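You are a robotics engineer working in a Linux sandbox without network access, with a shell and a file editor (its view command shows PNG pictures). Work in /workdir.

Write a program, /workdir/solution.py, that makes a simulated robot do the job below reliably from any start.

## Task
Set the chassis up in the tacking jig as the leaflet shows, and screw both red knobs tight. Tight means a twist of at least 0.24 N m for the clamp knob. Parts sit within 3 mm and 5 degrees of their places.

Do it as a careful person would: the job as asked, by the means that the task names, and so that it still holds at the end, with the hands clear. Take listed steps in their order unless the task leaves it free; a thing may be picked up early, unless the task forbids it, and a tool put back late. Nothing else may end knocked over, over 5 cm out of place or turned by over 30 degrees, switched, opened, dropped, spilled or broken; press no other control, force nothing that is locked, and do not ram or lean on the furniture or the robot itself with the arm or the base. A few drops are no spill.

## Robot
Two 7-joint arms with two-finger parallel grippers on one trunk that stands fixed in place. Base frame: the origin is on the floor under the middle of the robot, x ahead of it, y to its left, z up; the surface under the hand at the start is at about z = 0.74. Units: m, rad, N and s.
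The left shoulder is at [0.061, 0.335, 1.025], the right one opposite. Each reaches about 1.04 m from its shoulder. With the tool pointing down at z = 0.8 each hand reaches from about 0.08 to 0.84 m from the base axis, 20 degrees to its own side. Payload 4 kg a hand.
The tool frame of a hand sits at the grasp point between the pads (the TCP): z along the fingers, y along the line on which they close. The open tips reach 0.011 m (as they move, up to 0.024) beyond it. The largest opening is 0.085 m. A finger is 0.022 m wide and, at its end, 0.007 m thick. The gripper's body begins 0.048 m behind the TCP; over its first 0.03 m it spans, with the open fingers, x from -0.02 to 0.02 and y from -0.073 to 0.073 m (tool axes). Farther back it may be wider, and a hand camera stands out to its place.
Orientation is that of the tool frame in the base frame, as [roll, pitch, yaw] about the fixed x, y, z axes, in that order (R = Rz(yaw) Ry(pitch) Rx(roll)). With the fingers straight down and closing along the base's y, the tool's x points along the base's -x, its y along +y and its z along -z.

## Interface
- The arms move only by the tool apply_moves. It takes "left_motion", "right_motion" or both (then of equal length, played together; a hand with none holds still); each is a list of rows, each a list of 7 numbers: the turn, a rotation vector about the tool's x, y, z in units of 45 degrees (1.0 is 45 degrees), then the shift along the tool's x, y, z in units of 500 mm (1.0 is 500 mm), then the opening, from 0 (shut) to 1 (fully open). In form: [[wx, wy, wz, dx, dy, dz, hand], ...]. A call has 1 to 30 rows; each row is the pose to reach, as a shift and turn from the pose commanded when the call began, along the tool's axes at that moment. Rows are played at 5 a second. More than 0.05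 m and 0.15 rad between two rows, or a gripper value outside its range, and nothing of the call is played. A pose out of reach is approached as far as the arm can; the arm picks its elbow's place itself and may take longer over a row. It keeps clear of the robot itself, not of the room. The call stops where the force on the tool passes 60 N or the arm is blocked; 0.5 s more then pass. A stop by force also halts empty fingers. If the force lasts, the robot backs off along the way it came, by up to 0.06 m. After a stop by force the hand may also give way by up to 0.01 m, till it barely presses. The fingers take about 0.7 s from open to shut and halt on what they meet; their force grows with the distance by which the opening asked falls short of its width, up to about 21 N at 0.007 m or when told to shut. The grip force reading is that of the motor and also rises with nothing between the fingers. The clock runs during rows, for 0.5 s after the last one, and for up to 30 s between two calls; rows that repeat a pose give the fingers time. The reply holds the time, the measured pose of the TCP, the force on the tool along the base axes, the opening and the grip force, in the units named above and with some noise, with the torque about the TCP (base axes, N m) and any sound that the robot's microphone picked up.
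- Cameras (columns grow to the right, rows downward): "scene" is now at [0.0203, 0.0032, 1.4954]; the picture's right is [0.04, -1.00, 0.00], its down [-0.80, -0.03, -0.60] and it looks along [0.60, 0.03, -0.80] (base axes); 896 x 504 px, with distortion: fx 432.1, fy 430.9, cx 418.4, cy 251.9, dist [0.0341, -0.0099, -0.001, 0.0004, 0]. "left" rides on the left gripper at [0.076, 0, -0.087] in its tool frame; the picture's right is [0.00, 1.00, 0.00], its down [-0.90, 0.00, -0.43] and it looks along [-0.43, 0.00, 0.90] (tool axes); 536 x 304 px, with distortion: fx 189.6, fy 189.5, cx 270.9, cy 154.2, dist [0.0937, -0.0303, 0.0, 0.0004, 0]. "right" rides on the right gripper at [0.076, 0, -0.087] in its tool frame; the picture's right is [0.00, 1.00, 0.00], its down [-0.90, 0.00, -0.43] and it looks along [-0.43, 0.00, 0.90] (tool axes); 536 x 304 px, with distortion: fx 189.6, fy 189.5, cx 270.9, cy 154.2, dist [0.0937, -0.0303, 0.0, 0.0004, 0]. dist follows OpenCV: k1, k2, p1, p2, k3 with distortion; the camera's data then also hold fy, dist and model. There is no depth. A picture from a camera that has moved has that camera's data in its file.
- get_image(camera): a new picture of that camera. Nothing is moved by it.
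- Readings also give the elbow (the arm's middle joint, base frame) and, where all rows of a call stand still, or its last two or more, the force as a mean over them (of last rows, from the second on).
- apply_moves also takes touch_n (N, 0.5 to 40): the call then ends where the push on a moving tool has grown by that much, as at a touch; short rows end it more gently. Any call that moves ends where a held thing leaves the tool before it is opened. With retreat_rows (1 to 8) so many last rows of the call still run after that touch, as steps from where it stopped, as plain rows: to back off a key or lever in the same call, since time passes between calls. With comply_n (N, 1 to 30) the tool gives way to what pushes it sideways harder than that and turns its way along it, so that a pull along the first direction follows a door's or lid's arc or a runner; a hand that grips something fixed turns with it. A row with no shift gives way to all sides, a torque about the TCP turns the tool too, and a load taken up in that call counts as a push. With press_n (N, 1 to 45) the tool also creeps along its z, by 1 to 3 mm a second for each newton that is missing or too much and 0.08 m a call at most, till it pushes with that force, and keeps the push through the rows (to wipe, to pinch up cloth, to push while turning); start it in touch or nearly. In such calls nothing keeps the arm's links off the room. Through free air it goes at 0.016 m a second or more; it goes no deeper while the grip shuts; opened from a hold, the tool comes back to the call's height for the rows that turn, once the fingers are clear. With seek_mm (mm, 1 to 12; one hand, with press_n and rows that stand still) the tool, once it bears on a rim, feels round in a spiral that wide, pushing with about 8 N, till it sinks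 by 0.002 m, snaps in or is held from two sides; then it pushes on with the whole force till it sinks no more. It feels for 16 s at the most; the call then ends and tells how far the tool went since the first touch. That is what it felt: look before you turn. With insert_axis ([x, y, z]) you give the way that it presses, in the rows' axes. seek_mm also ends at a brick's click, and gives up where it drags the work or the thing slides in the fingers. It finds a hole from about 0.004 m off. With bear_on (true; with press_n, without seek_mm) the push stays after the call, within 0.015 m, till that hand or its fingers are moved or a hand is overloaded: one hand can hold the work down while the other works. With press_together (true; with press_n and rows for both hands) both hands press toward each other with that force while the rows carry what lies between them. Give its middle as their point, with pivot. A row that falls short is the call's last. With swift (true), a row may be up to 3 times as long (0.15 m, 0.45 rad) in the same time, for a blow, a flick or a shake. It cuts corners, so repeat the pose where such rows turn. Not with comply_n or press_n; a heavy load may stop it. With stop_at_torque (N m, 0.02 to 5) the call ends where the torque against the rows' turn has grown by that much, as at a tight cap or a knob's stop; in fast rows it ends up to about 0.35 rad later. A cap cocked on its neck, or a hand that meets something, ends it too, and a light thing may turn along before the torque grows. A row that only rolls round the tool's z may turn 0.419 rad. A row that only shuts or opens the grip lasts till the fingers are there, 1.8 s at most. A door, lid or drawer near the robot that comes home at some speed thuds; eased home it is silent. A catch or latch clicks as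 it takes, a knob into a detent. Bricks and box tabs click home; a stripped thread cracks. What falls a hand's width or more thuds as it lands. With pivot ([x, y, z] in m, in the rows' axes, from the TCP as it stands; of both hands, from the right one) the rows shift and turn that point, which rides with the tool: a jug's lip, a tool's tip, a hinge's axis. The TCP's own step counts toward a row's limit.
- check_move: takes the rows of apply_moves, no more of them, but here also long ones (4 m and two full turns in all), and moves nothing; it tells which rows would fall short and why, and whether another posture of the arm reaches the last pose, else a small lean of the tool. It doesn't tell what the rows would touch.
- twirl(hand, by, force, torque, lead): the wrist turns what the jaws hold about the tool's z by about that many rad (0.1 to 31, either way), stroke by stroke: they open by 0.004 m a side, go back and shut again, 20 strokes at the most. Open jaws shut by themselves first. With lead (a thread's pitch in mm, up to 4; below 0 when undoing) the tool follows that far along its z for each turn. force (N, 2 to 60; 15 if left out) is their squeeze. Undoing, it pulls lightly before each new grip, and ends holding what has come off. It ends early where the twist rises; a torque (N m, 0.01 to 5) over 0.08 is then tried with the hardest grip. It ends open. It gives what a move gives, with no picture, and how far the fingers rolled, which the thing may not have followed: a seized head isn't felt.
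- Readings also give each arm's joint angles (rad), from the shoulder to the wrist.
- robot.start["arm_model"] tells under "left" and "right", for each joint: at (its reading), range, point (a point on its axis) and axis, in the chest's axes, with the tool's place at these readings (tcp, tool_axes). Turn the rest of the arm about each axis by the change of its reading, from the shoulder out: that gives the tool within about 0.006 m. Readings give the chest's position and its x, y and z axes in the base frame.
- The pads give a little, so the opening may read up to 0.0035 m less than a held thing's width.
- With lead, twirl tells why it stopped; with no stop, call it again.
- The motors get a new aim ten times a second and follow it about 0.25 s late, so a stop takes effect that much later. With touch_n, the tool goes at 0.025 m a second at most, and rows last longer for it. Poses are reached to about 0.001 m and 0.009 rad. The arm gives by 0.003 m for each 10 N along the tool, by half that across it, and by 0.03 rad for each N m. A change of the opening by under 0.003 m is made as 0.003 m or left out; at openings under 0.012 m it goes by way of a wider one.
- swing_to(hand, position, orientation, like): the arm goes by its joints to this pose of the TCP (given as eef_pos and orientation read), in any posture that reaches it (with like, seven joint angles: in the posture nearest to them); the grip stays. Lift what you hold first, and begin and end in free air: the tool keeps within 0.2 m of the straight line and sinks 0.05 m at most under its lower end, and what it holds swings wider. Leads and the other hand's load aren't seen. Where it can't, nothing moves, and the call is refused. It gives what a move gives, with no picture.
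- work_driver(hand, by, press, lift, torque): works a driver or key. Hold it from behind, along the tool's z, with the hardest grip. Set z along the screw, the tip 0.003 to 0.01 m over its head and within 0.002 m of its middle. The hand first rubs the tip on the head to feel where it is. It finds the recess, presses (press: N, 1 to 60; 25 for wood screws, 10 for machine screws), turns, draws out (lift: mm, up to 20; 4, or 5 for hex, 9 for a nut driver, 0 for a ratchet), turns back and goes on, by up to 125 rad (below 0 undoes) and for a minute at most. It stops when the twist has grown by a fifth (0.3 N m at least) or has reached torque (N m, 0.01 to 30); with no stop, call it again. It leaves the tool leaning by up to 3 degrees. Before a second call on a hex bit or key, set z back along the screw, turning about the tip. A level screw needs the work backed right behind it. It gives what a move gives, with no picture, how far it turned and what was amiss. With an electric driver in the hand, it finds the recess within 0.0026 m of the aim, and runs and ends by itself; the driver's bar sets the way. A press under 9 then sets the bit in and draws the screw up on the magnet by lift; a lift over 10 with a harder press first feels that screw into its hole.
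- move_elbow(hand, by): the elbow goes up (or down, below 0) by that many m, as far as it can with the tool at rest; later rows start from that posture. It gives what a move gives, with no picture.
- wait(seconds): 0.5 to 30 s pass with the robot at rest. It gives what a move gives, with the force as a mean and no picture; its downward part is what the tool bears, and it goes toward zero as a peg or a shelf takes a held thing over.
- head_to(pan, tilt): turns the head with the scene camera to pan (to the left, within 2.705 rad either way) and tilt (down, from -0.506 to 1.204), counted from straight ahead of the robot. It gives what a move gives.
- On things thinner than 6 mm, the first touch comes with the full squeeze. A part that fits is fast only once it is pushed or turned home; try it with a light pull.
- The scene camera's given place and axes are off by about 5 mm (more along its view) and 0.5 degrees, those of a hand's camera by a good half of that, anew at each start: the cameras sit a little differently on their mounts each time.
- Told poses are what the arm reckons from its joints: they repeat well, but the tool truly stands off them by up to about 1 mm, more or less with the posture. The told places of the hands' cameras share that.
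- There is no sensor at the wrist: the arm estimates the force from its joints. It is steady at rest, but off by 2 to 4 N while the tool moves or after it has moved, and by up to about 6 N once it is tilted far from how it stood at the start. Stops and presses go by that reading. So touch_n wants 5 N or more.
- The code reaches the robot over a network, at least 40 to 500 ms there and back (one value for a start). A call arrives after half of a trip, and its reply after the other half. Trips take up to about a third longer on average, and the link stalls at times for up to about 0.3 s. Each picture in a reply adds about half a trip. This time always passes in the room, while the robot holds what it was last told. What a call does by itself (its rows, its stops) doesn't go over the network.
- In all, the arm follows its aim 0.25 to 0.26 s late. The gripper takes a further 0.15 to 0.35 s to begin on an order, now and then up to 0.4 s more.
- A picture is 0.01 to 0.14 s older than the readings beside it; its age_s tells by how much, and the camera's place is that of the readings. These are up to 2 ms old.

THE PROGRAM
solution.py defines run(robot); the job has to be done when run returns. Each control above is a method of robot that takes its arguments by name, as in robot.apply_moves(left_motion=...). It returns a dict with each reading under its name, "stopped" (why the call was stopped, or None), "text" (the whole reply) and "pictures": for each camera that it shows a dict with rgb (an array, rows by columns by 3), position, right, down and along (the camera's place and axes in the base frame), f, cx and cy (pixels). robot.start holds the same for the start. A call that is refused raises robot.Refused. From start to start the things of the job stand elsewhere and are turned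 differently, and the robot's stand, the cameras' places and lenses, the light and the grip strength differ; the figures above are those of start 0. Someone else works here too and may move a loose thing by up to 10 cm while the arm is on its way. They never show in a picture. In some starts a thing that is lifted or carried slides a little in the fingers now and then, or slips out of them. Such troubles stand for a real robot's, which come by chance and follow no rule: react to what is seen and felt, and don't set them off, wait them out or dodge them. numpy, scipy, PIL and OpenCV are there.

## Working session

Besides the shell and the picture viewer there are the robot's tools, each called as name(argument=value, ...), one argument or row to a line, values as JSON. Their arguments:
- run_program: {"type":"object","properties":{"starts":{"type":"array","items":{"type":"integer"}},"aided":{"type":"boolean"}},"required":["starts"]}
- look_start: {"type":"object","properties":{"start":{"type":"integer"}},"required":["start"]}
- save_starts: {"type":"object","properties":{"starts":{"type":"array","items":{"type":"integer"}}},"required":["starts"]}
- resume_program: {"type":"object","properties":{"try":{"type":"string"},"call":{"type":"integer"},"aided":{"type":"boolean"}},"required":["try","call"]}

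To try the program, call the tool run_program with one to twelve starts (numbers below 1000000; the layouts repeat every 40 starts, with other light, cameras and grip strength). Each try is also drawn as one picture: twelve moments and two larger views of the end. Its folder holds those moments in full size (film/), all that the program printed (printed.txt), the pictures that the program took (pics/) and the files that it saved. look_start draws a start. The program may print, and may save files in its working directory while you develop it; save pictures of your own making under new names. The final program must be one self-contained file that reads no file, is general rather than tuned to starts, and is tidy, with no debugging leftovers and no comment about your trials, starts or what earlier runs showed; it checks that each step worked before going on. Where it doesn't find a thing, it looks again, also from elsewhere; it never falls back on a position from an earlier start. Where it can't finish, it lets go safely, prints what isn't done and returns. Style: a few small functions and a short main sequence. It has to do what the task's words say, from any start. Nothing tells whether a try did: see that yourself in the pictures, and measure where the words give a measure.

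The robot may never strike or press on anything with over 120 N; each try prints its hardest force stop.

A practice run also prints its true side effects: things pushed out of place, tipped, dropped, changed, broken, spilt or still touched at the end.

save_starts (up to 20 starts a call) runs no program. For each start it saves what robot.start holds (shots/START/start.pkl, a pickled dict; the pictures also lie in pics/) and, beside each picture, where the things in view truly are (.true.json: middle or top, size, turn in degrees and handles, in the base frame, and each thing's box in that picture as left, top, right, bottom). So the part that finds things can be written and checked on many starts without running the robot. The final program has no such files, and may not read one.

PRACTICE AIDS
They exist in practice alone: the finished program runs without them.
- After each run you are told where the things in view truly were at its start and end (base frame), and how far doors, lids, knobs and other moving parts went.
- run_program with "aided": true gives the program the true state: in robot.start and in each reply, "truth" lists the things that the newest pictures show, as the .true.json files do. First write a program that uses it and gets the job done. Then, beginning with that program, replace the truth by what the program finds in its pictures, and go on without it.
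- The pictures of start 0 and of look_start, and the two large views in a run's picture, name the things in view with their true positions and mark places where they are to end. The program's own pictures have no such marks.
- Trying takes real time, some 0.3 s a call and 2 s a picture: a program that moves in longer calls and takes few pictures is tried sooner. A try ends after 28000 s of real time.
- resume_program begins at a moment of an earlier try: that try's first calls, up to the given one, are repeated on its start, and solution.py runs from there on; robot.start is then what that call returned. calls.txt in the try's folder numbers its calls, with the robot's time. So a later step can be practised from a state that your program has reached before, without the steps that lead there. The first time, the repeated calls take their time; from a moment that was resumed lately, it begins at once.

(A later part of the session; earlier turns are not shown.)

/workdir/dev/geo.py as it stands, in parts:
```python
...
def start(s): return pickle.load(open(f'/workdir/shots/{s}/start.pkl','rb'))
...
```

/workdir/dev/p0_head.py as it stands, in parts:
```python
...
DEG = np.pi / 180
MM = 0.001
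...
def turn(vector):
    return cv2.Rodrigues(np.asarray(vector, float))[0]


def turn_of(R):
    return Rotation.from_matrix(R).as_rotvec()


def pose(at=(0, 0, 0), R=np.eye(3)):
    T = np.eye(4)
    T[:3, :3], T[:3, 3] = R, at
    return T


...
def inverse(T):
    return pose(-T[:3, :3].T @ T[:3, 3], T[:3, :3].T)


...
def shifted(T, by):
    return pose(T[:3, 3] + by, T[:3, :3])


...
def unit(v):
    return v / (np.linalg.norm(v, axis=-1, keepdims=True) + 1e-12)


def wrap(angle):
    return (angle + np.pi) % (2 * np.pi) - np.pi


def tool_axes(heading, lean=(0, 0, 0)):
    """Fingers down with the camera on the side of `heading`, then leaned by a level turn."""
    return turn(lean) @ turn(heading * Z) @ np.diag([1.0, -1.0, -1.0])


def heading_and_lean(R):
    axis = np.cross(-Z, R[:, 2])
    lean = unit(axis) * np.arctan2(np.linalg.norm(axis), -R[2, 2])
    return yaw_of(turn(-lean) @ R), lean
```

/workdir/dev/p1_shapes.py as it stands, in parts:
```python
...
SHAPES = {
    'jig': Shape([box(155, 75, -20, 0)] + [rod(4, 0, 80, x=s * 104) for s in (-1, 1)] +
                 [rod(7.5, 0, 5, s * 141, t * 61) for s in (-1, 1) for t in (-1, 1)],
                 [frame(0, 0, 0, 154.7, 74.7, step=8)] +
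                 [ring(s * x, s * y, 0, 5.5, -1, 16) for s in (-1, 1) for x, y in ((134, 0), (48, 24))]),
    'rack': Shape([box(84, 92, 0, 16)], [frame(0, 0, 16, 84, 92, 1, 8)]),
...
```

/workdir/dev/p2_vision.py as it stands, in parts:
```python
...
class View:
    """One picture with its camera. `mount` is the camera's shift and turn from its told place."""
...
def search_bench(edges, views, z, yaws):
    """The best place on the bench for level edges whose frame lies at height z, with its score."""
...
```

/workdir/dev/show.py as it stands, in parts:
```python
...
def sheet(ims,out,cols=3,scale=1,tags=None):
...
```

```bash
cd /workdir; cat dev/p2_vision.py; cat dev/arm1.py; cat dev/t1.py
```

```text
# ---------------------------------------------------------------- pictures

def sample(image, uv):
    uv = uv.astype(np.float32)
    flat_uv = uv.reshape(-1, uv.shape[-2], 2)
    values = cv2.remap(image, flat_uv, None, cv2.INTER_LINEAR, borderMode=cv2.BORDER_CONSTANT)
    return values.reshape(uv.shape[:-1] + image.shape[2:])


class View:
    """One picture with its camera. `mount` is the camera's shift and turn from its told place."""

    def __init__(self, picture, mount=np.zeros(6), tool=None, gap=0.085):
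        u, _, vt = np.linalg.svd(np.array([picture['right'], picture['down'], picture['along']]).T)
        self.told, self.mount, self.tool, self.gap = pose(picture['position'], u @ vt), mount, tool, gap
        self.focal = np.array([picture['f'], picture.get('fy', picture['f'])])
        self.centre = np.array([picture['cx'], picture['cy']])
        self.dist = np.array(picture.get('dist', np.zeros(5)), float)
        self.rgb = picture['rgb'].astype(np.float32)
        self.size = np.array(self.rgb.shape[1::-1])

    @property
    def camera(self):
        return self.told @ pose(self.mount[:3], turn(self.mount[3:]))

    @property
    def eye(self):
        return self.camera[:3, 3]

    def project(self, points):
        q = apply(inverse(self.camera), points)
        x, y = np.moveaxis(q[..., :2] / np.maximum(q[..., 2:], 1e-3), -1, 0)
        r = np.minimum(x * x + y * y, 3.0)
        k1, k2, p1, p2, k3 = self.dist
        gain = 1 + r * (k1 + r * (k2 + r * k3))
        uv = [x * gain + 2 * p1 * x * y + p2 * (r + 2 * x * x), y * gain + p1 * (r + 2 * y * y) + 2 * p2 * x * y]
        return np.stack(uv, -1) * self.focal + self.centre

    def rays(self, uv):
        lens = np.c_[np.diag([*self.focal, 0])[:, :2], [*self.centre, 1]]
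        xy = cv2.undistortPoints(np.reshape(uv, (-1, 1, 2)).astype(float), lens, self.dist).reshape(-1, 2)
        return np.c_[xy, np.ones(len(xy))] @ self.camera[:3, :3].T

    def on_level(self, uv, z):
        rays = self.rays(uv)
        return self.eye + rays * ((z - self.eye[2]) / np.minimum(rays[:, 2:], -1e-3))

    def behind_hand(self, points, margin):
        if self.tool is None:
            return np.zeros(len(points), bool)
        pads, rest = gripper(round(self.gap / MM))
        points, eye = apply(inverse(self.tool), points), apply(inverse(self.tool), self.eye)
        eye = eye + 0.03 * unit(points - eye)
        return pads.blocks(points, eye, margin) | rest.blocks(points, eye, margin)

    def clear(self):
        """1 where the picture is not covered by the camera's own hand, else 0."""
        uv = np.stack(np.meshgrid(*(np.arange(1.5, n, 4) for n in self.size)), -1)
        covered = self.behind_hand(self.eye + self.rays(uv), 2 * MM).reshape(uv.shape[:2])
        return cv2.erode(cv2.resize(1 - covered.astype(np.float32), self.size), np.ones((5, 5))).round()

    def shows(self, points):
        return sample(self.clear, self.project(np.reshape(points, (-1, 3)))) > 0.99


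# ---------------------------------------------------------------- fitting edges

def find_edges(view, edges, reach):
    """Looks across each edge for the nearest strong step; gives normals, the steps' offsets and weights."""
    uv = view.project(edges[:, :3])
    along = unit(view.project(edges[:, :3] + 1e-4 * edges[:, 3:6]) - uv)
    normal = along[:, ::-1] * (1, -1)
    outward = view.project(edges[:, :3] + 1e-4 * edges[:, 6:9]) - uv
    normal[(outward * normal).sum(1) < 0] *= -1
    s = np.arange(-reach - 1, reach + 1.01, 0.5)
    spots = uv[:, None] + s[:, None] * normal[:, None]
    profile = sum(sample(view.rgb, spots + k * along[:, None]) for k in (-0.8, 0, 0.8)) / 3
    drop = profile[:, :-2] - profile[:, 2:]
    step = np.where(edges[:, 9:] == 0, np.sqrt((drop ** 2).mean(2)), drop.mean(2) * edges[:, 9:])
    before, here, after = step[:, :-2], step[:, 1:-1], step[:, 2:]
    merit = np.sqrt(np.maximum(here, 0)) * (here >= before) * (here > after) * np.exp(-0.5 * (s[2:-2] / reach) ** 2)
    best = np.arange(len(uv)), merit.argmax(1)
    bend = np.minimum(before[best] - 2 * here[best] + after[best], -1e-6)
    offset = s[2:-2][best[1]] + np.clip(0.25 * (before[best] - after[best]) / bend, -0.5, 0.5)
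    weight = np.clip((here[best] - 2.5) / 8, 0, 1) * (merit[best] > 0)
    return normal, (uv * normal).sum(1) + offset, weight


def fit(views, edges_of, points_of, start, spread, reaches):
    """Bends parameters until modelled edges lie on the pictures' edges.

    edges_of(x, view) gives the visible edges, points_of(x, view, points) carries them to the base frame.
    Returns the parameters and the share of edges that were found in their place.
    """
    x, share = np.array(start, float), 0.0
    for reach in reaches:
        rows = []
        for view in views:
            edges = edges_of(x, view)
            if len(edges) < 4:
                continue
            normal, target, weight = find_edges(view, carried(points_of(x, view), edges), reach)
            miss = [(view.project(apply(points_of(x + dx, view), edges[:, :3])) * normal).sum(1) - target
                    for dx in (*np.diag(spread) * 1e-3, 0)]
            rows.append(np.c_[(np.array(miss[:-1]) - miss[-1]).T * 1e3, miss[-1], weight])
        if not rows:
            return x, 0.0
        rows = np.vstack(rows)
        J, miss, weight, step = rows[:, :-2], rows[:, -2], rows[:, -1], np.zeros(len(x))
        for scale in np.geomspace(0.6 * reach, max(0.15 * reach, 0.45), 6):
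            w = weight / (1 + ((miss + J @ step) / scale) ** 2) ** 2 / 0.5 ** 2
            step = -np.linalg.solve(J.T @ (J * w[:, None]) + np.eye(len(x)), J.T @ (w * miss) + (x - start) / spread)
        x = x + step * spread
        share = np.mean((weight > 0.1) & (abs(miss + J @ step) < 0.8))
    return x, share


def visible_edges(kind, T, view, others=()):
    """The edges of a thing at T, in its own frame, that neither the hand nor other things hide."""
    edges = SHAPES[kind].edges(apply(inverse(T), view.eye))
    points = apply(T, edges[:, :3])
    uv = view.project(points)
    seen = ((uv > 6) & (uv < view.size - 6)).all(1) & ~view.behind_hand(points, 1.5 * MM)
    for other in others:
        back = inverse(other.T)
        seen &= ~SHAPES[other.kind].blocks(apply(back, points), apply(back, view.eye))
    return edges[seen]


def fit_pose(kind, T, views, spread, reaches=(5, 3, 2, 2), others=(), axes=np.eye(3)):
    """Refines T by a shift and a turn in `axes`; spread gives their likely sizes in mm and degrees."""
    middle = apply(T, Z * SHAPES[kind].height / 2)

    def placed(x, view=None):
        return pose(middle + axes @ x[:3], turn(axes @ x[3:])) @ pose(-middle) @ T

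    spread = np.maximum(spread, 1e-3) * np.repeat([MM, DEG], 3)
    x, share = fit(views, lambda x, view: visible_edges(kind, placed(x), view, others), placed, np.zeros(6), spread, reaches)
    return placed(x), share


# ---------------------------------------------------------------- searching the bench

CELL = 3 * MM
BENCH = np.stack(np.meshgrid(np.arange(0.2, 1.2, CELL), np.arange(-0.75, 0.7, CELL), indexing='ij'), -1)


def level(z):
    return np.dstack([BENCH, np.full(BENCH.shape[:2], z)])


def edge_map(views, z):
    """Edge directions on the level z (as doubled angles), averaged over the views."""
    total, count = 0, 0.3
    for view in views:
        uv = view.project(level(z))
        gray = cv2.GaussianBlur(np.log(sample(view.rgb, uv).mean(2) + 15), (0, 0), 0.7)
        valid = cv2.erode(sample(view.clear, uv), np.ones((5, 5))) > 0.99
        weight = valid * np.minimum(view.focal[0] * CELL / np.linalg.norm(level(z) - view.eye, axis=2) / 1.5, 1) ** 2
        gx, gy = np.gradient(gray)
        total = total + weight * (gx + 1j * gy) ** 2 / (gx * gx + gy * gy + 0.025 ** 2)
        count = count + weight
    return cv2.GaussianBlur(np.dstack([total.real / count, total.imag / count]).astype(np.float32), (0, 0), 0.8)


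def search_bench(edges, views, z, yaws):
    """The best place on the bench for level edges whose frame lies at height z, with its score."""
    heights = edges[:, 2].round(4)
    maps = {h: edge_map(views, z + h) for h in np.unique(heights)}
    half = int(np.linalg.norm(edges[:, :2], axis=1).max() / CELL) + 2
    best = (-1, None)
    for yaw in yaws:
        turned, score = carried(flat(0, 0, 0, yaw), edges), 0
        for h, directions in maps.items():
            chosen = turned[heights == h]
            doubled = (chosen[:, 6] + 1j * chosen[:, 7]) ** 2
            kernel = np.zeros((2 * half + 1, 2 * half + 1, 2), np.float32)
            np.add.at(kernel, tuple((chosen[:, :2] / CELL + half).round().astype(int).T), np.c_[doubled.real, doubled.imag])
            score = score + sum(cv2.filter2D(directions[..., k], -1, kernel[..., k], borderType=cv2.BORDER_CONSTANT) for k in (0, 1))
        cell = np.unravel_index(score.argmax(), score.shape)
        best = max(best, (score[cell] / len(edges), flat(*BENCH[cell], z, yaw)), key=lambda found: found[0])
    return best

import pickle
UPPER_ARM, FOREARM, WRIST_TO_TCP, REACH = 0.4208, 0.3143, 0.3095, 0.729
class Arm:
    def __init__(self, robot, side):
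        self.robot, self.side = robot, side
        self.sign = 1 if side == 'left' else -1
        self.shoulder = np.add(robot.start['chest position'], robot.start['arm_model'][side]['point'][1])
        self.read(robot.start)
        self.aim, self.opening = self.T.copy(), 0.085
        self.shots=[]
    def read(self, reply):
        get = lambda name: np.array(reply[f'{self.side}_{name}'])
        self.T = pose(get('eef_pos'), Rotation.from_euler('xyz', get('orientation')).as_matrix())
        self.force, self.gap, self.joints = get('ft_force'), float(get('finger_gap')), get('joint angles')
        self.reply = reply
    def posture(self, T):
        wrist = T[:3, 3] - WRIST_TO_TCP * T[:3, 2] - self.shoulder
        reach = np.linalg.norm(wrist)
        along = min((reach ** 2 + UPPER_ARM ** 2 - FOREARM ** 2) / (2 * reach), UPPER_ARM)
        up = unit(Z - wrist * wrist[2] / reach ** 2)
        elbow = along * wrist / reach + np.sqrt(UPPER_ARM ** 2 - along ** 2) * up
        fore = unit(wrist - elbow) @ T[:3, :3]
        return reach, np.arccos(fore[2]), np.arctan2(fore[1], fore[0])
    def play(self, poses, **options):
        rows = [[*(turn_of(D[:3, :3]) / (45 * DEG)), *(D[:3, 3] / 0.5), self.opening / 0.085]
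                for D in (inverse(self.aim) @ T for T in poses)]
        self.read(self.robot.apply_moves(**{f'{self.side}_motion': np.array(rows).tolist()}, **options))
        self.aim = poses[-1].copy()
        self.resync()
        return self.reply['stopped']
    def resync(self):
        shift = self.T[:3, 3] - self.aim[:3, 3]
        twist = turn_of(self.T[:3, :3] @ self.aim[:3, :3].T)
        shift[abs(shift) < 0.7 * MM] = 0
        twist[abs(twist) < 0.007] = 0
        self.aim = pose(self.aim[:3, 3] + shift, turn(twist) @ self.aim[:3, :3])
    def between(self, A, B, roll, step=0.04):
        (h0, l0), (h1, l1) = heading_and_lean(A[:3, :3]), heading_and_lean(B[:3, :3])
        want = self.posture(B)[2] - roll
        spin = want + wrap(h1 - h0 - want)
        n = int(max(np.linalg.norm(B[:3, 3] - A[:3, 3]) / step, np.hypot(spin, np.linalg.norm(l1 - l0)) / 0.125)) + 1
        return [pose(A[:3, 3] + (B[:3, 3] - A[:3, 3]) * t, tool_axes(h0 + spin * t, l0 + (l1 - l0) * t))
                for t in np.arange(1, n + 1) / n]
    def go(self, T, step=0.04, **options):
        path = self.between(self.aim, T, -self.sign * self.joints[6], step)
        for k in range(0, len(path), 22):
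            stopped = self.play(path[k:k + 22], **options)
            if stopped: print(stopped); return stopped
        if np.linalg.norm(self.T[:3,3]-T[:3,3])>0.003: print('short', self.T[:3,3]-T[:3,3], self.joints, self.reply['text'][:200])
    def grip(self, opening):
        self.opening = opening
        self.play([self.aim])
    def look(self,tag=''):
        r=self.robot.get_image(camera=self.side); p=r['pictures'][self.side]; p.update(tag=tag,T=self.T.copy(),gap=self.gap,truth=r.get('truth')); self.shots.append(p); return p
CAM=np.array([0.076,0,-0.087]); ALONG=np.array([-0.432,0,0.902])
def aimed(t,dist,R): return pose(np.array(t)-R@(ALONG*dist+CAM),R)
import pickle,json,time,sys
exec(''.join(open(f'/workdir/dev/{f}.py').read() for f in ('p0_head','p1_shapes','p2_vision')))
np.set_printoptions(precision=3,suppress=True,linewidth=160)
out={}
for s in range(40):
    d=pickle.load(open(f'/workdir/shots/{s}/start.pkl','rb'))
    V=[View(d['pictures']['scene'])]+[View(d['pictures'][h],tool=pose(d[h+'_eef_pos'],Rotation.from_euler('xyz',d[h+'_orientation']).as_matrix())) for h in ('left','right')]
    t=time.time()
    sc,T=search_bench(SHAPES['jig'].marks,V,0.76,np.arange(-120,-59,2)*DEG)
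    T2,sh=fit_pose('jig',T,V[1:],[5,5,0,0,0,2])
    S=[np.array([.061,.335*k]) for k in (1,-1)]
    st=[apply(T2,[k*.104,0,0])[:2] for k in (-1,1)]
    print(s,round(sc,2),T2[:2,3],round(yaw_of(T2)/DEG,1),round(sh,2),'stud reach',np.array([min(np.linalg.norm(p-q) for q in S) for p in st]),round(time.time()-t,1))
    out[s]=T2
pickle.dump(out,open('jigs.pkl','wb'))
```

```bash
cd /workdir; cat dev/fitlib.py dev/m1.py dev/show.py dev/geo.py; cat solution.py | tail -60
```

```text
import numpy as np, cv2
from scipy.spatial.transform import Rotation as Rot
Z=np.array([0,0,1.])
def rv(w): return cv2.Rodrigues(np.asarray(w,float))[0]
def Rz(a): return rv([0,0,a])
class View:
    def __init__(s,p,mount=None):
        s.p=p; s.rgb=p['rgb']; s.C0=np.array(p['position'],float)
        u,_,vt=np.linalg.svd(np.array([p['right'],p['down'],p['along']],float).T); s.R0=u@vt
        s.f=np.array([p['f'],p['fy']]); s.c=np.array([p['cx'],p['cy']]); s.k=np.array(p['dist'],float)
        s.img=s.rgb.astype(np.float32); s.gray=s.img.mean(2)
        s.set(np.zeros(6) if mount is None else mount)
        s.mask=np.ones(s.gray.shape,np.float32)
        if s.rgb.shape[1]<600:
            d=(s.gray<48).astype(np.uint8); d[:170]=0
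            n,l=cv2.connectedComponents(d); m=np.isin(l,[i for i in np.unique(l[-1]) if i]).astype(np.uint8)
            m=cv2.dilate(cv2.morphologyEx(m,cv2.MORPH_CLOSE,np.ones((15,15))),np.ones((11,11)))
            s.mask=1-m.astype(np.float32)
    def set(s,m): s.C=s.C0+s.R0@m[:3]; s.R=s.R0@rv(m[3:6])
    def project(s,X):
        q=(X-s.C)@s.R; x,y=q[...,0]/q[...,2],q[...,1]/q[...,2]; r=np.minimum(x*x+y*y,3.2); k1,k2,p1,p2,k3=s.k
        g=1+r*(k1+r*(k2+r*k3))
        return np.stack([x*g+2*p1*x*y+p2*(r+2*x*x),y*g+p1*(r+2*y*y)+2*p2*x*y],-1)*s.f+s.c
    def pic(s):
        p=dict(s.p); p['position']=s.C; p['right'],p['down'],p['along']=s.R.T; return p
def sample(im,uv):
    uv=uv.astype(np.float32); return cv2.remap(im,uv[...,0],uv[...,1],cv2.INTER_CUBIC,borderMode=cv2.BORDER_CONSTANT)
# edges: rows of [P(3),T(3),O(3),pol]
def line(a,b,out,n,pol=1):
    a,b=np.array(a,float),np.array(b,float); t=(np.arange(n)+.5)[:,None]/n
    return np.c_[a+(b-a)*t,np.tile((b-a)/np.linalg.norm(b-a),(n,1)),np.tile(out,(n,1)),np.full(n,pol)]
def ring(c,r,n,pol=1,ex=(1,0,0),ey=(0,1,0),a0=0,a1=2*np.pi):
    a=(a0+(np.arange(n)+.5)/n*(a1-a0))[:,None]; o=np.cos(a)*ex+np.sin(a)*ey
    return np.c_[c+r*o,-np.sin(a)*ex+np.cos(a)*ey,o,np.full(n,pol)]
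def place(E,R,t): return np.c_[E[:,:3]@R.T+t,E[:,3:6]@R.T,E[:,6:9]@R.T,E[:,9:]]
def search(v,E,reach,im=None):
    im=v.gray if im is None else im
    u=v.project(E[:,:3]); t=v.project(E[:,:3]+1e-4*E[:,3:6])-u; t/=np.linalg.norm(t,axis=1)[:,None]+1e-12
    n=np.c_[t[:,1],-t[:,0]]; n*=np.where(((v.project(E[:,:3]+1e-4*E[:,6:9])-u)*n).sum(1)<0,-1,1)[:,None]
    s=np.arange(-reach-1,reach+1.01,.5); pts=u[:,None]+s[:,None]*n[:,None]
    prof=sum(sample(im,pts+k*t[:,None]) for k in (-.7,0,.7))/3
    d=prof[:,:-2]-prof[:,2:]; s=s[1:-1]
    d=np.where(E[:,9:10]==0,abs(d),d*E[:,9:10])
    pk=(d[:,1:-1]>=d[:,:-2])&(d[:,1:-1]>d[:,2:])
    k=(d[:,1:-1]*pk*np.exp(-.5*(s[1:-1]/reach)**2)).argmax(1)+1; i=np.arange(len(u))
    a,b,c=d[i,k-1],d[i,k],d[i,k+1]
    off=s[k]+.25*(a-c)/np.minimum(a-2*b+c,-1e-6)
    ok=pk[i,k-1]&(b>3)&(sample(v.mask,pts[:,[0,-1]]).min(1)>.9)
    return n,(u*n).sum(1)+off,ok*np.minimum(b/15,1)
def fit(views,model,x,sig,reaches=(8,4,2,2),x0=None,chan=None):
    x=np.array(x,float); sig=np.array(sig,float); x0=x.copy() if x0 is None else x0
    for reach in reaches:
        M=[search(v,model(x,v),reach,None if chan is None else chan(v)) for v in views]
        w0=np.concatenate([m[2] for m in M])
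        def res(x): return np.concatenate([(v.project(model(x,v)[:,:3])*m[0]).sum(1)-m[1] for v,m in zip(views,M)]) if not hasattr(model,'pre') else None
        def res(x):
            out=[]
            for v,m in zip(views,M):
                E=model(x,v); out.append((v.project(E[:,:3])*m[0]).sum(1)-m[1])
            return np.concatenate(out)
        r=res(x); r=np.where(w0>0,r,0); J=np.array([(res(x+1e-3*s*e)-res(x))/1e-3 for s,e in zip(sig,np.eye(len(x)))]).T; J[w0==0]=0
        d=np.zeros(len(x))
        for sc in np.geomspace(reach*.6,max(reach*.12,.3),8):
            e=r+J@d; w=w0/(1+(e/sc)**2)**2/.4**2
            H=J.T@(J*w[:,None])+np.eye(len(x)); d=-np.linalg.solve(H,J.T@(w*r)+(x-x0)/sig)
        x=x+d*sig
    e=r+J@d; good=(w0>0)&(abs(e)<.8)
    for v in views: model(x,v)
    return x,np.sqrt(np.diag(np.linalg.inv(H)))*sig,good.sum()/len(e),np.sqrt(np.mean(e[good]**2))
def overlay(v,E,scale=3,margin=12):
    u=v.project(E[:,:3]); lo=np.maximum(u.min(0)-margin,0).astype(int); hi=np.minimum(u.max(0)+margin,v.gray.shape[::-1]).astype(int)
    im=cv2.resize(v.rgb[lo[1]:hi[1],lo[0]:hi[0]],None,fx=scale,fy=scale,interpolation=cv2.INTER_CUBIC)
    for p in (u-lo+.5)*scale-.5: cv2.circle(im,(int(p[0]*16),int(p[1]*16)),16,(255,0,255),-1,cv2.LINE_AA,4)
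    return im
from geo import *; from show import *; from fitlib import *
np.set_printoptions(precision=2,suppress=True,linewidth=160)
A,L=pickle.load(open('../runs/005_start0/shots.pkl','rb')); S=A+L
def jig(d):
    a,b,hu,pu,pv,r1,r2=d
    E=[line([-a,s*b,0],[a,s*b,0],[0,s,0],40) for s in(1,-1)]+[line([s*a,-b,0],[s*a,b,0],[s,0,0],20) for s in (1,-1)]
    E+=[ring([s*hu,0,0],r1,16,-1) for s in (1,-1)]+[ring([s*pu,s*pv,0],r2,16,-1) for s in (1,-1)]
    return np.vstack(E)
def model(x,v):
    v.set(x[4:10]); return place(jig(x[10:17]),Rz(x[3]),x[:3])
out={}
for name,idx in (('right',list(range(11))),('left',[29,30,31])):
    V=[View(S[i]) for i in idx]
    x=[.62,.0515,.76,-np.pi/2]+[0]*6+[.155,.075,.135,.048,.024,.0055,.0055]
    sig=[.01,.01,.0001,.02]+[.003]*3+[.006]*3+[.001]*7
    x,sd,fr,rms=fit(V,model,x,sig,(10,8,5,3,2,2,2))
    print(name,fr,rms); print(x*1000); print(sd*1000)
    out[name]=x
    for v in V:
        y,sd,fr,rms=fit([v],lambda y,v:place(jig(x[10:17]),Rz(y[3]),y[:3]),x[:4],[.003,.003,.003,.01],(2,2))
        print(v.p['tag'],(y-x[:4])*1000,round(fr,2),round(rms,2))
pickle.dump(out,open('cal0.pkl','wb'))
import sys,pickle,numpy as np,cv2
from PIL import Image,ImageDraw
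def sheet(ims,out,cols=3,scale=1,tags=None):
    ims=[Image.fromarray(np.ascontiguousarray(i)) for i in ims]
    ims=[i.resize((int(i.width*scale),int(i.height*scale)),Image.LANCZOS) for i in ims]
    w=max(i.width for i in ims);h=max(i.height for i in ims)
    W=Image.new('RGB',(w*cols,h*((len(ims)+cols-1)//cols)))
    for k,i in enumerate(ims):
        ImageDraw.Draw(i).text((3,3),str(tags[k]) if tags else str(k),fill='yellow',font_size=16)
        W.paste(i,((k%cols)*w,(k//cols)*h))
    W.save(out)
import numpy as np, cv2, pickle, json
from scipy.spatial.transform import Rotation as Rot
def K(p): return np.array([[p['f'],0,p['cx']],[0,p.get('fy',p['f']),p['cy']],[0,0,1.]])
def Rc(p): return np.array([p['right'],p['down'],p['along']],float).T
def rays(p,uv):
    uv=np.asarray(uv,float).reshape(-1,1,2)
    n=cv2.undistortPointsIter(uv,K(p),np.asarray(p['dist'],float),None,None,(3,50,1e-9)).reshape(-1,2)
    return np.c_[n,np.ones(len(n))]@Rc(p).T
def onz(p,uv,z):
    d=rays(p,uv); c=np.asarray(p['position'])
    return c+d*((z-c[2])/d[:,2])[:,None]
def proj(p,X):
    X=(np.asarray(X,float).reshape(-1,3)-p['position'])@Rc(p)
    return cv2.projectPoints(X,np.zeros(3),np.zeros(3),K(p),np.asarray(p['dist'],float))[0].reshape(-1,2)
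def start(s): return pickle.load(open(f'/workdir/shots/{s}/start.pkl','rb'))
def rect(p,o,ex,ey,w,h,res=0.0003):
    "picture of the plane through o: columns along ex, rows along ey"
    u=(np.arange(int(w/res))+.5)*res-w/2; v=(np.arange(int(h/res))+.5)*res-h/2
    U,V=np.meshgrid(u,v); X=np.array(o)+U[...,None]*np.array(ex)+V[...,None]*np.array(ey)
    uv=proj(p,X.reshape(-1,3)).reshape(*U.shape,2).astype(np.float32)
    return cv2.remap(p['rgb'],uv[...,0],uv[...,1],cv2.INTER_CUBIC)
def grid(im,w,h,res,step=0.01):
    im=im.copy()
    for k in range(-40,41):
        x=int(round((k*step+w/2)/res-.5)); y=int(round((k*step+h/2)/res-.5)); c=(255,0,0) if k==0 else (255,255,0) if k%5==0 else (0,255,255)
        if 0<=x<im.shape[1]: im[::4,x]=c
        if 0<=y<im.shape[0]: im[y,::4]=c
    return im
        shift = self.T[:3, 3] - self.aim[:3, 3]
        twist = turn_of(self.T[:3, :3] @ self.aim[:3, :3].T)
        shift[abs(shift) < 0.7 * MM] = 0
        twist[abs(twist) < 0.007] = 0
        self.aim = pose(self.aim[:3, 3] + shift, turn(twist) @ self.aim[:3, :3])
    def between(self, A, B, roll, step=0.04):
        (h0, l0), (h1, l1) = heading_and_lean(A[:3, :3]), heading_and_lean(B[:3, :3])
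        want = self.posture(B)[2] - roll
        spin = want + wrap(h1 - h0 - want)
        n = int(max(np.linalg.norm(B[:3, 3] - A[:3, 3]) / step, np.hypot(spin, np.linalg.norm(l1 - l0)) / 0.125)) + 1
        return [pose(A[:3, 3] + (B[:3, 3] - A[:3, 3]) * t, tool_axes(h0 + spin * t, l0 + (l1 - l0) * t))
                for t in np.arange(1, n + 1) / n]
    def go(self, T, step=0.04, **options):
        path = self.between(self.aim, T, -self.sign * self.joints[6], step)
        for k in range(0, len(path), 22):
            stopped = self.play(path[k:k + 22], **options)
            if stopped: print(stopped); return stopped
        if np.linalg.norm(self.T[:3,3]-T[:3,3])>0.003: print('short', self.T[:3,3]-T[:3,3], self.joints, self.reply['text'][:200])
    def grip(self, opening):
        self.opening = opening
        self.play([self.aim])
    def look(self,tag=''):
        r=self.robot.get_image(camera=self.side); p=r['pictures'][self.side]; p.update(tag=tag,T=self.T.copy(),gap=self.gap,truth=r.get('truth')); self.shots.append(p); return p
CAM=np.array([0.076,0,-0.087]); ALONG=np.array([-0.432,0,0.902])
def aimed(t,dist,R): return pose(np.array(t)-R@(ALONG*dist+CAM),R)
np.set_printoptions(precision=4,suppress=True,linewidth=150)
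def run(robot):
    L=Arm(robot,'left'); A=Arm(robot,'right')
    tr=robot.start['truth']
    sp=[t for t in tr if t['name']=='spine plate'][0]; dv=[t for t in tr if t['name']=='arched divider'][0]
    def show(tag,name='spine plate'):
        p=L.look(tag); print(tag,L.T[:3,3],'gap',L.gap,'F',L.force,'q',L.joints[[3,6]],np.array(L.posture(L.T)),[(t['centre'],t['yaw'],t['tilt']) for t in p['truth'] if t['name'] in ('spine plate','arched divider')])
    A.go(pose([0.4,-0.3,1.0],tool_axes(0)))
    c=np.array(sp['centre']); yaw=sp['yaw']*DEG
    e=np.array([np.cos(yaw),np.sin(yaw),0]); 
    R=tool_axes(yaw,e*11*DEG); print(R[:,2])
    foot=np.array([*c[:2],0.752])
    G=pose(foot-R[:,2]*(0.034-0.014+0.0243),R)
    print(L.posture(G))
    L.opening=0.03
    L.go(pose([0.6,0.37,0.95],R)); L.go(shifted(G,[-0.03,0,0.09])); L.go(shifted(G,-R[:,2]*0.04)); show('pre')
    L.go(G,step=0.01); L.go(G); show('at')
    L.grip(0); show('shut')
    for d in (0.003,0.006,0.012,0.03):
        L.go(shifted(G,-R[:,2]*d),step=0.002); show(f'up {d}')
    L.go(shifted(G,[-0.05,0,0.1]))
    H=pose([0.45,0.1,0.93],tool_axes(0)); L.go(H); show('carried')
    Rv=tool_axes(-np.pi/2,X*50*DEG); A.go(aimed(H[:3,3]-[0,0,0.02],0.2,Rv)); A.look('spine')
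    A.go(pose([0.4,-0.3,1.0],tool_axes(0)))
    L.go(pose([0.45,0.45,0.93],tool_axes(0)));L.go(pose([0.45,0.45,0.785],tool_axes(0))); L.go(pose([0.45,0.45,0.77],tool_axes(0)),step=0.002,touch_n=6); L.grip(0.03); show('dropped')
    L.go(pose([0.45,0.45,0.93],tool_axes(0)))
    c=np.array(dv['centre']); R=tool_axes(dv['yaw']*DEG); G=pose([*c[:2],0.786-0.016+0.0243],R); L.opening=0.02
    L.go(shifted(G,[-0.02,0,0.1])); L.go(shifted(G,Z*0.03)); L.go(G,step=0.01); L.grip(0); show('div')
    for d in (0.002,0.004,0.006):
        L.go(shifted(G,-R[:,0]*d),step=0.002); show(f'drag {d}')
    L.go(G); L.go(shifted(G,Z*0.03),step=0.005); L.go(shifted(G,[-0.02,0,0.1])); L.go(H); show('carried')
    A.go(aimed(H[:3,3]-[0,0,0.02],0.19,Rv)); A.look('div')
    A.go(pose([0.4,-0.3,1.0],tool_axes(0)))
    L.go(aimed([c[0],c[1],0.756],0.17,tool_axes(0,-Y*15*DEG))); L.look('rack')
    pickle.dump((A.shots,L.shots),open('shots.pkl','wb'))
```

View /workdir/start0/pics/000_scene.png

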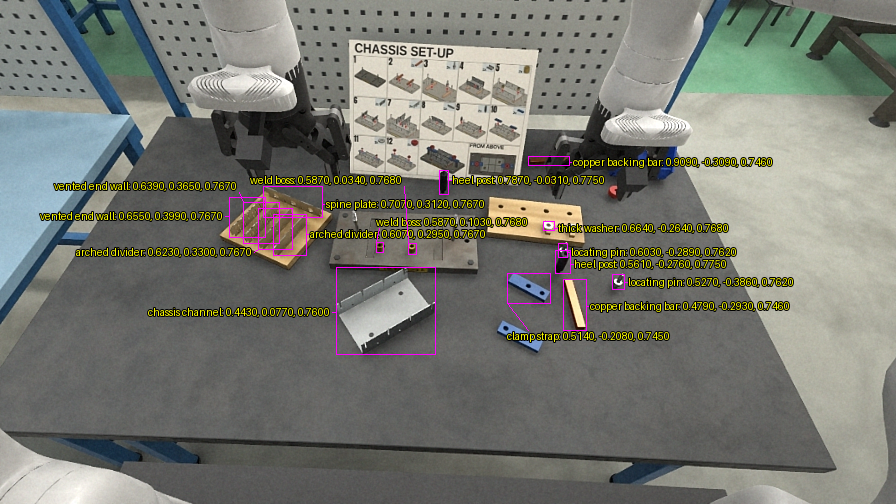

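```bash
cd /workdir/dev; cat > /tmp/a.py <<'E'
import sys; sys.path.insert(0,'/workdir/dev')
from show import *
A,L=pickle.load(open('/workdir/runs/005_start0/shots.pkl','rb')); S=A+L
print([(i,p['tag']) for i,p in enumerate(S)])
sheet([S[i]['rgb'] for i in range(11,23)],'/workdir/v/a.png',cols=3,tags=[S[i]['tag'] for i in range(11,23)])
E
python /tmp/a.py; cat ../shots/5/pics/*scene.true.json | head -c 1500
```

```text
[(0, 'jig 0'), (1, 'jig -45'), (2, 'jig -90'), (3, 'jig -135'), (4, 'jig -180'), (5, 'jig -225'), (6, 'jig -270'), (7, 'jigc 0 0.07'), (8, 'jigc 0 -0.07'), (9, 'jigc -90 -0.07'), (10, 'jigc -180 -0.07'), (11, 'chan'), (12, 'chan'), (13, 'chan'), (14, 'pin'), (15, 'pin'), (16, 'post'), (17, 'strap'), (18, 'washer'), (19, 'washer'), (20, 'knob'), (21, 'stud'), (22, 'rack'), (23, 'rack'), (24, 'rack'), (25, 'wall'), (26, 'div'), (27, 'spine'), (28, 'chan'), (29, 'jig 0'), (30, 'jig -90'), (31, 'jig -180')]
{"time_s": 0.0, "things": [{"name": "chassis channel", "centre": [0.416, 0.31, 0.76], "size": [0.16, 0.1, 0.04], "yaw": 85.0, "tilt": 0, "foot_top_z": [0.74, 0.78], "box": [298, 285, 373, 338]}, {"name": "spine plate", "centre": [0.73, 0.354, 0.767], "size": [0.156, 0.002, 0.038], "yaw": -103.0, "tilt": 0, "foot_top_z": [0.748, 0.786], "box": [336, 215, 378, 233]}, {"name": "vented end wall", "centre": [0.661, 0.429, 0.767], "size": [0.108, 0.002, 0.038], "yaw": -13.0, "tilt": 0, "foot_top_z": [0.748, 0.786], "box": [316, 222, 337, 249]}, {"name": "arched divider", "centre": [0.644, 0.355, 0.767], "size": [0.108, 0.002, 0.038], "yaw": -13.0, "tilt": 0, "foot_top_z": [0.748, 0.786], "box": [337, 228, 358, 257]}, {"name": "arched divider", "centre": [0.635, 0.318, 0.767], "size": [0.108, 0.002, 0.038], "yaw": -13.0, "tilt": 0, "foot_top_z": [0.748, 0.786],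 "box": [348, 233, 368, 261]}, {"name": "vented end wall", "centre": [0.653, 0.392, 0.767], "size": [0.108, 0.002, 0.038], "yaw": -13.0, "tilt": 0, "foot_top_z": [0.748, 0.786], "box": [326, 225, 348, 254]}, {"name": "copper backing bar", "centre": [0.856, -0.301, 0.746], "size": [0.016, 0.11, 0.012], "yaw": -169.0, "tilt": 0, "foot_top_z": [0.74, 0.752], "box": [541, 226, 577, 232]}, {"name": "locating pin", "centre": [0.634, -0.158, 0.748], "size": [0.016, 0.016, 0.044], "yaw": 30.0, "tilt": 90, "foot_top_z": [0.738, 0.757], "box": [508, 272, 517, 277]}, {"name": "weld boss", "centre": [0.827, -0.312, 0.748], "size": [0.016,
```

View /workdir/v/a.png

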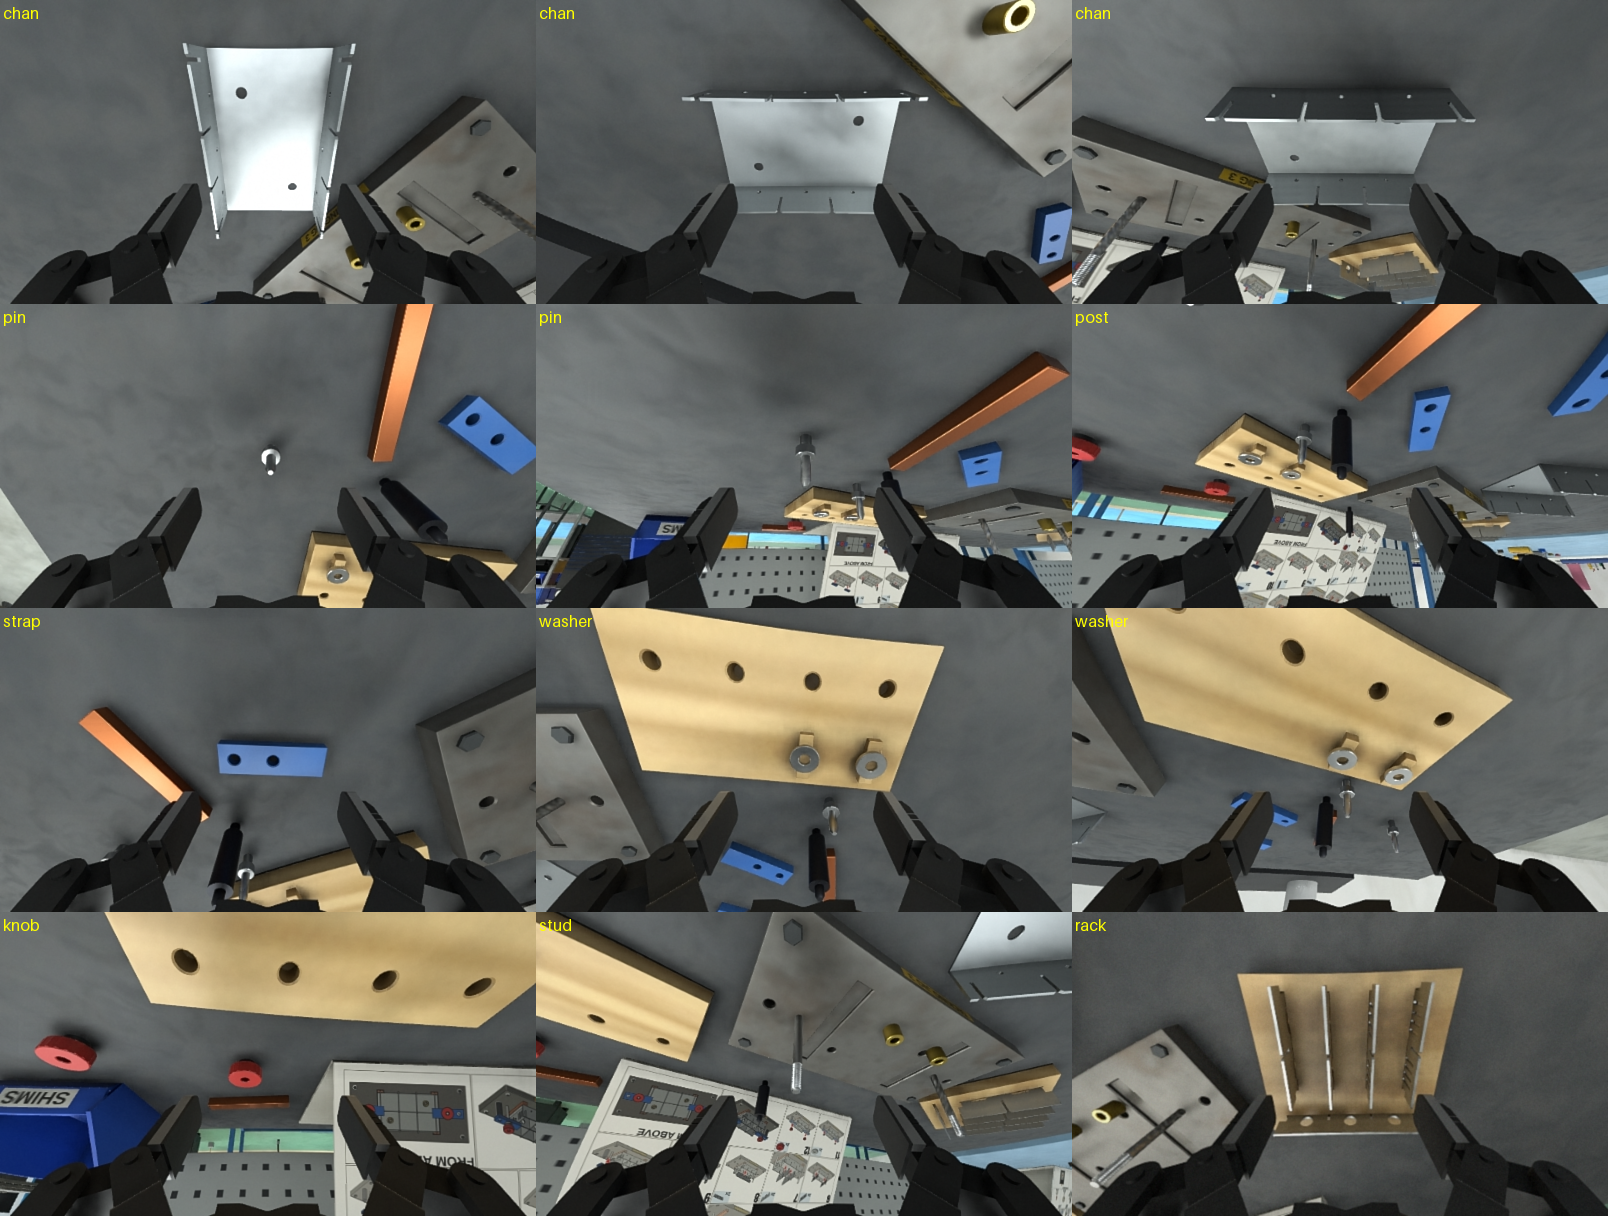

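```bash
cd /workdir/dev; cat > p3_arm.py <<'E'


# ---------------------------------------------------------------- arms

UPPER_ARM, FOREARM, WRIST_TO_TCP, REACH = 0.4208, 0.3143, 0.3095, 0.728
WIDE = 0.085


class Arm:
    """One arm: where it is, what it can reach, and its plain moves."""

    def __init__(self, robot, side):
        self.robot, self.side, self.sign = robot, side, 1 if side == 'left' else -1
        self.shoulder = np.add(robot.start['chest position'], robot.start['arm_model'][side]['point'][1])
        self.mount = np.zeros(6)
        self.read(robot.start)
        self.aim, self.opening = self.T.copy(), self.gap

    def read(self, reply):
        def get(name):
            return np.array(reply[f'{self.side}_{name}'], float)
        self.T = pose(get('eef_pos'), Rotation.from_euler('xyz', get('orientation')).as_matrix())
        self.force, self.gap, self.roll = get('ft_force'), float(get('finger_gap')), -self.sign * get('joint angles')[6]
        self.reply = reply

    def wrist(self, T):
        return T[..., :3, 3] - WRIST_TO_TCP * T[..., :3, 2] - self.shoulder

    def posture(self, T):
        """Shoulder-to-wrist distance, wrist bend and hand roll at tool poses, with the elbow up."""
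        wrist = self.wrist(T)
        reach = np.linalg.norm(wrist, axis=-1, keepdims=True)
        along = np.minimum((reach ** 2 + UPPER_ARM ** 2 - FOREARM ** 2) / (2 * reach), UPPER_ARM)
        elbow = along * wrist / reach + np.sqrt(UPPER_ARM ** 2 - along ** 2) * unit(Z - wrist * wrist[..., 2:] / reach ** 2)
        x, y, z = np.einsum('...i,...ij->j...', unit(wrist - elbow), T[..., :3, :3])
        return reach[..., 0], np.arccos(np.clip(z, -1, 1)), np.arctan2(y, x)

    def reaches(self, T, slack=0.0):
        reach, bend, roll = self.posture(T)
        return ((0.27 < reach) & (reach < REACH + 1e-4) & (abs(bend - 67 * DEG) < 47 * DEG + slack) &
                (abs(roll) < 145 * DEG + slack))

    def drawn_in(self, T):
        """T, moved level toward the shoulder if it lies beyond reach."""
        wrist = self.wrist(T)
        excess = np.linalg.norm(wrist[:2]) - np.sqrt(REACH ** 2 - wrist[2] ** 2)
        return shifted(T, -max(excess, 0) * unit(wrist * (1, 1, 0)))

    def between(self, A, B, step=0.04):
        """Rows from A to B that turn the hand the way round that its last joint allows."""
        (h0, l0), (h1, l1) = heading_and_lean(A[:3, :3]), heading_and_lean(B[:3, :3])
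        roll = self.roll + wrap(self.posture(A)[2] - self.roll) if A is self.aim else self.posture(A)[2]
        free = self.posture(B)[2] - roll
        spin = free + wrap(h1 - h0 - free)
        n = int(max(np.linalg.norm(B[:3, 3] - A[:3, 3]) / step, np.hypot(spin, np.linalg.norm(l1 - l0)) / 0.125)) + 1
        return [self.drawn_in(pose(A[:3, 3] + (B[:3, 3] - A[:3, 3]) * t, tool_axes(h0 + spin * t, l0 + (l1 - l0) * t)))
                for t in np.arange(1, n + 1) / n]

    def play(self, path, **options):
        """Plays tool poses as rows; tells why the robot stopped them, if it did."""
        for k in range(0, len(path), 22):
            steps = [inverse(self.aim) @ T for T in path[k:k + 22]]
            rows = [[*(turn_of(D[:3, :3]) / (45 * DEG)), *(D[:3, 3] / 0.5), self.opening / WIDE] for D in steps]
            self.aim = self.aim @ steps[-1]
            self.follow(self.robot.apply_moves(**{f'{self.side}_motion': np.array(rows).tolist()}, **options))
            if self.reply['stopped']:
                return self.reply['stopped']

    def follow(self, reply):
        """Takes the readings, and corrects the commanded pose where the arm ended clearly off it."""
        self.read(reply)
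        shift, twist = self.T[:3, 3] - self.aim[:3, 3], turn_of(self.T[:3, :3] @ self.aim[:3, :3].T)
        self.aim = pose(self.aim[:3, 3] + shift * (abs(shift) > 0.7 * MM), turn(twist * (abs(twist) > 0.007)) @ self.aim[:3, :3])

    def move(self, T, step=0.04, **options):
        return self.play(self.between(self.aim, T, step), **options)

    def grip(self, opening):
        self.opening = min(opening, WIDE)
        self.play([self.aim])

    def look(self):
        picture = self.robot.get_image(camera=self.side)['pictures'][self.side]
        return View(picture, self.mount, self.T, self.gap)

    def viewpoints(self, target, distance):
        """Reachable tool poses from which the hand's camera faces the target."""
        leans = [np.zeros(3)] + [turn(a * DEG * Z) @ X * b * DEG for a in range(0, 360, 45) for b in (20, 35, 50)]
        axes = [tool_axes(heading * DEG, lean) for heading in range(0, 360, 30) for lean in leans]
        poses = np.array([pose(target - R @ (CAMERA_AT + distance * CAMERA_ALONG), R) for R in axes])
        return poses[self.reaches(poses) & (poses[:, 2, :3] @ CAMERA_ALONG < -0.7)]
E
python - <<'E'
import re
s=open('/workdir/dev/p3_arm.py').read()
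s=s.replace("WIDE = 0.085\n","CAMERA_AT, CAMERA_ALONG = np.array([0.076, 0, -0.087]), np.array([-0.432, 0, 0.902])\nWIDE = 0.085\n",1)
open('/workdir/dev/p3_arm.py','w').write(s)
E
cat > x_survey.py <<'E'

import pickle,time
def run(robot):
    t0=time.time()
    shots=[]
    orig=robot.get_image
    arms=[Arm(robot,s) for s in ('left','right')]
    def look(a,tag):
        r=robot.get_image(camera=a.side); p=r['pictures'][a.side]; p.update(tag=tag,side=a.side,T=a.T.copy(),gap=a.gap,truth=r.get('truth')); shots.append(p)
        return View(p,a.mount,a.T,a.gap)
    def go(a,T):
        s=a.move(T)
        if s or np.linalg.norm(a.T[:3,3]-T[:3,3])>0.003: print('short',a.side,T[:3,3],a.T[:3,3]-T[:3,3],a.reply[a.side+'_joint angles'],s)
    def park(a): go(a,pose([0.28,a.sign*0.52,1.0],tool_axes(a.sign*30*DEG)))
    st=[View(robot.start['pictures']['scene'])]+[View(robot.start['pictures'][a.side],tool=a.T) for a in arms]
    sc,jig=search_bench(SHAPES['jig'].marks,st,0.76,np.arange(-120,-59,2)*DEG)
    park(arms[1])
    for a in arms:
        for y,rows in ((0.12,((0.33,10),(0.48,15),(0.62,20),(0.74,35))),(0.40,((0.75,35),(0.62,20),(0.48,15),(0.33,10)))):
            for x,lean in rows:
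                T=pose([x,a.sign*y,0.93],tool_axes(0,-Y*lean*DEG))
                if not a.reaches(T): print('unreach',x,y,a.posture(T))
                go(a,T); look(a,'survey')
        P=a.viewpoints(jig[:3,3],0.27)
        P=P[(P[:,2,3]>0.9)&(P[:,0,3]<jig[0,3]+0.08)&(P[:,2,2]<-0.75)]
        chosen=[a.aim]
        for k in range(5):
            far=np.min([np.linalg.norm(P[:,:3,:3]-C[:3,:3],axis=(1,2)) for C in chosen],axis=0)
            chosen.append(P[far.argmax()])
        for T in sorted(chosen[1:],key=lambda T:a.sign*a.posture(T)[2]):
            go(a,T); look(a,'cal')
        park(a)
    r=robot.get_image(camera='scene'); p=r['pictures']['scene']; p.update(tag='scene',side='scene',T=None,gap=0,truth=r.get('truth')); shots.append(p)
    pickle.dump(shots,open('shots.pkl','wb'))
    print(round(time.time()-t0),arms[1].reply['time'])
E
cat p0_head.py p1_shapes.py p2_vision.py p3_arm.py x_survey.py > ../solution.py; df -h /workdir | tail -1
```

```text
/dev/vda        252G  1.6G   80G   2% /
```

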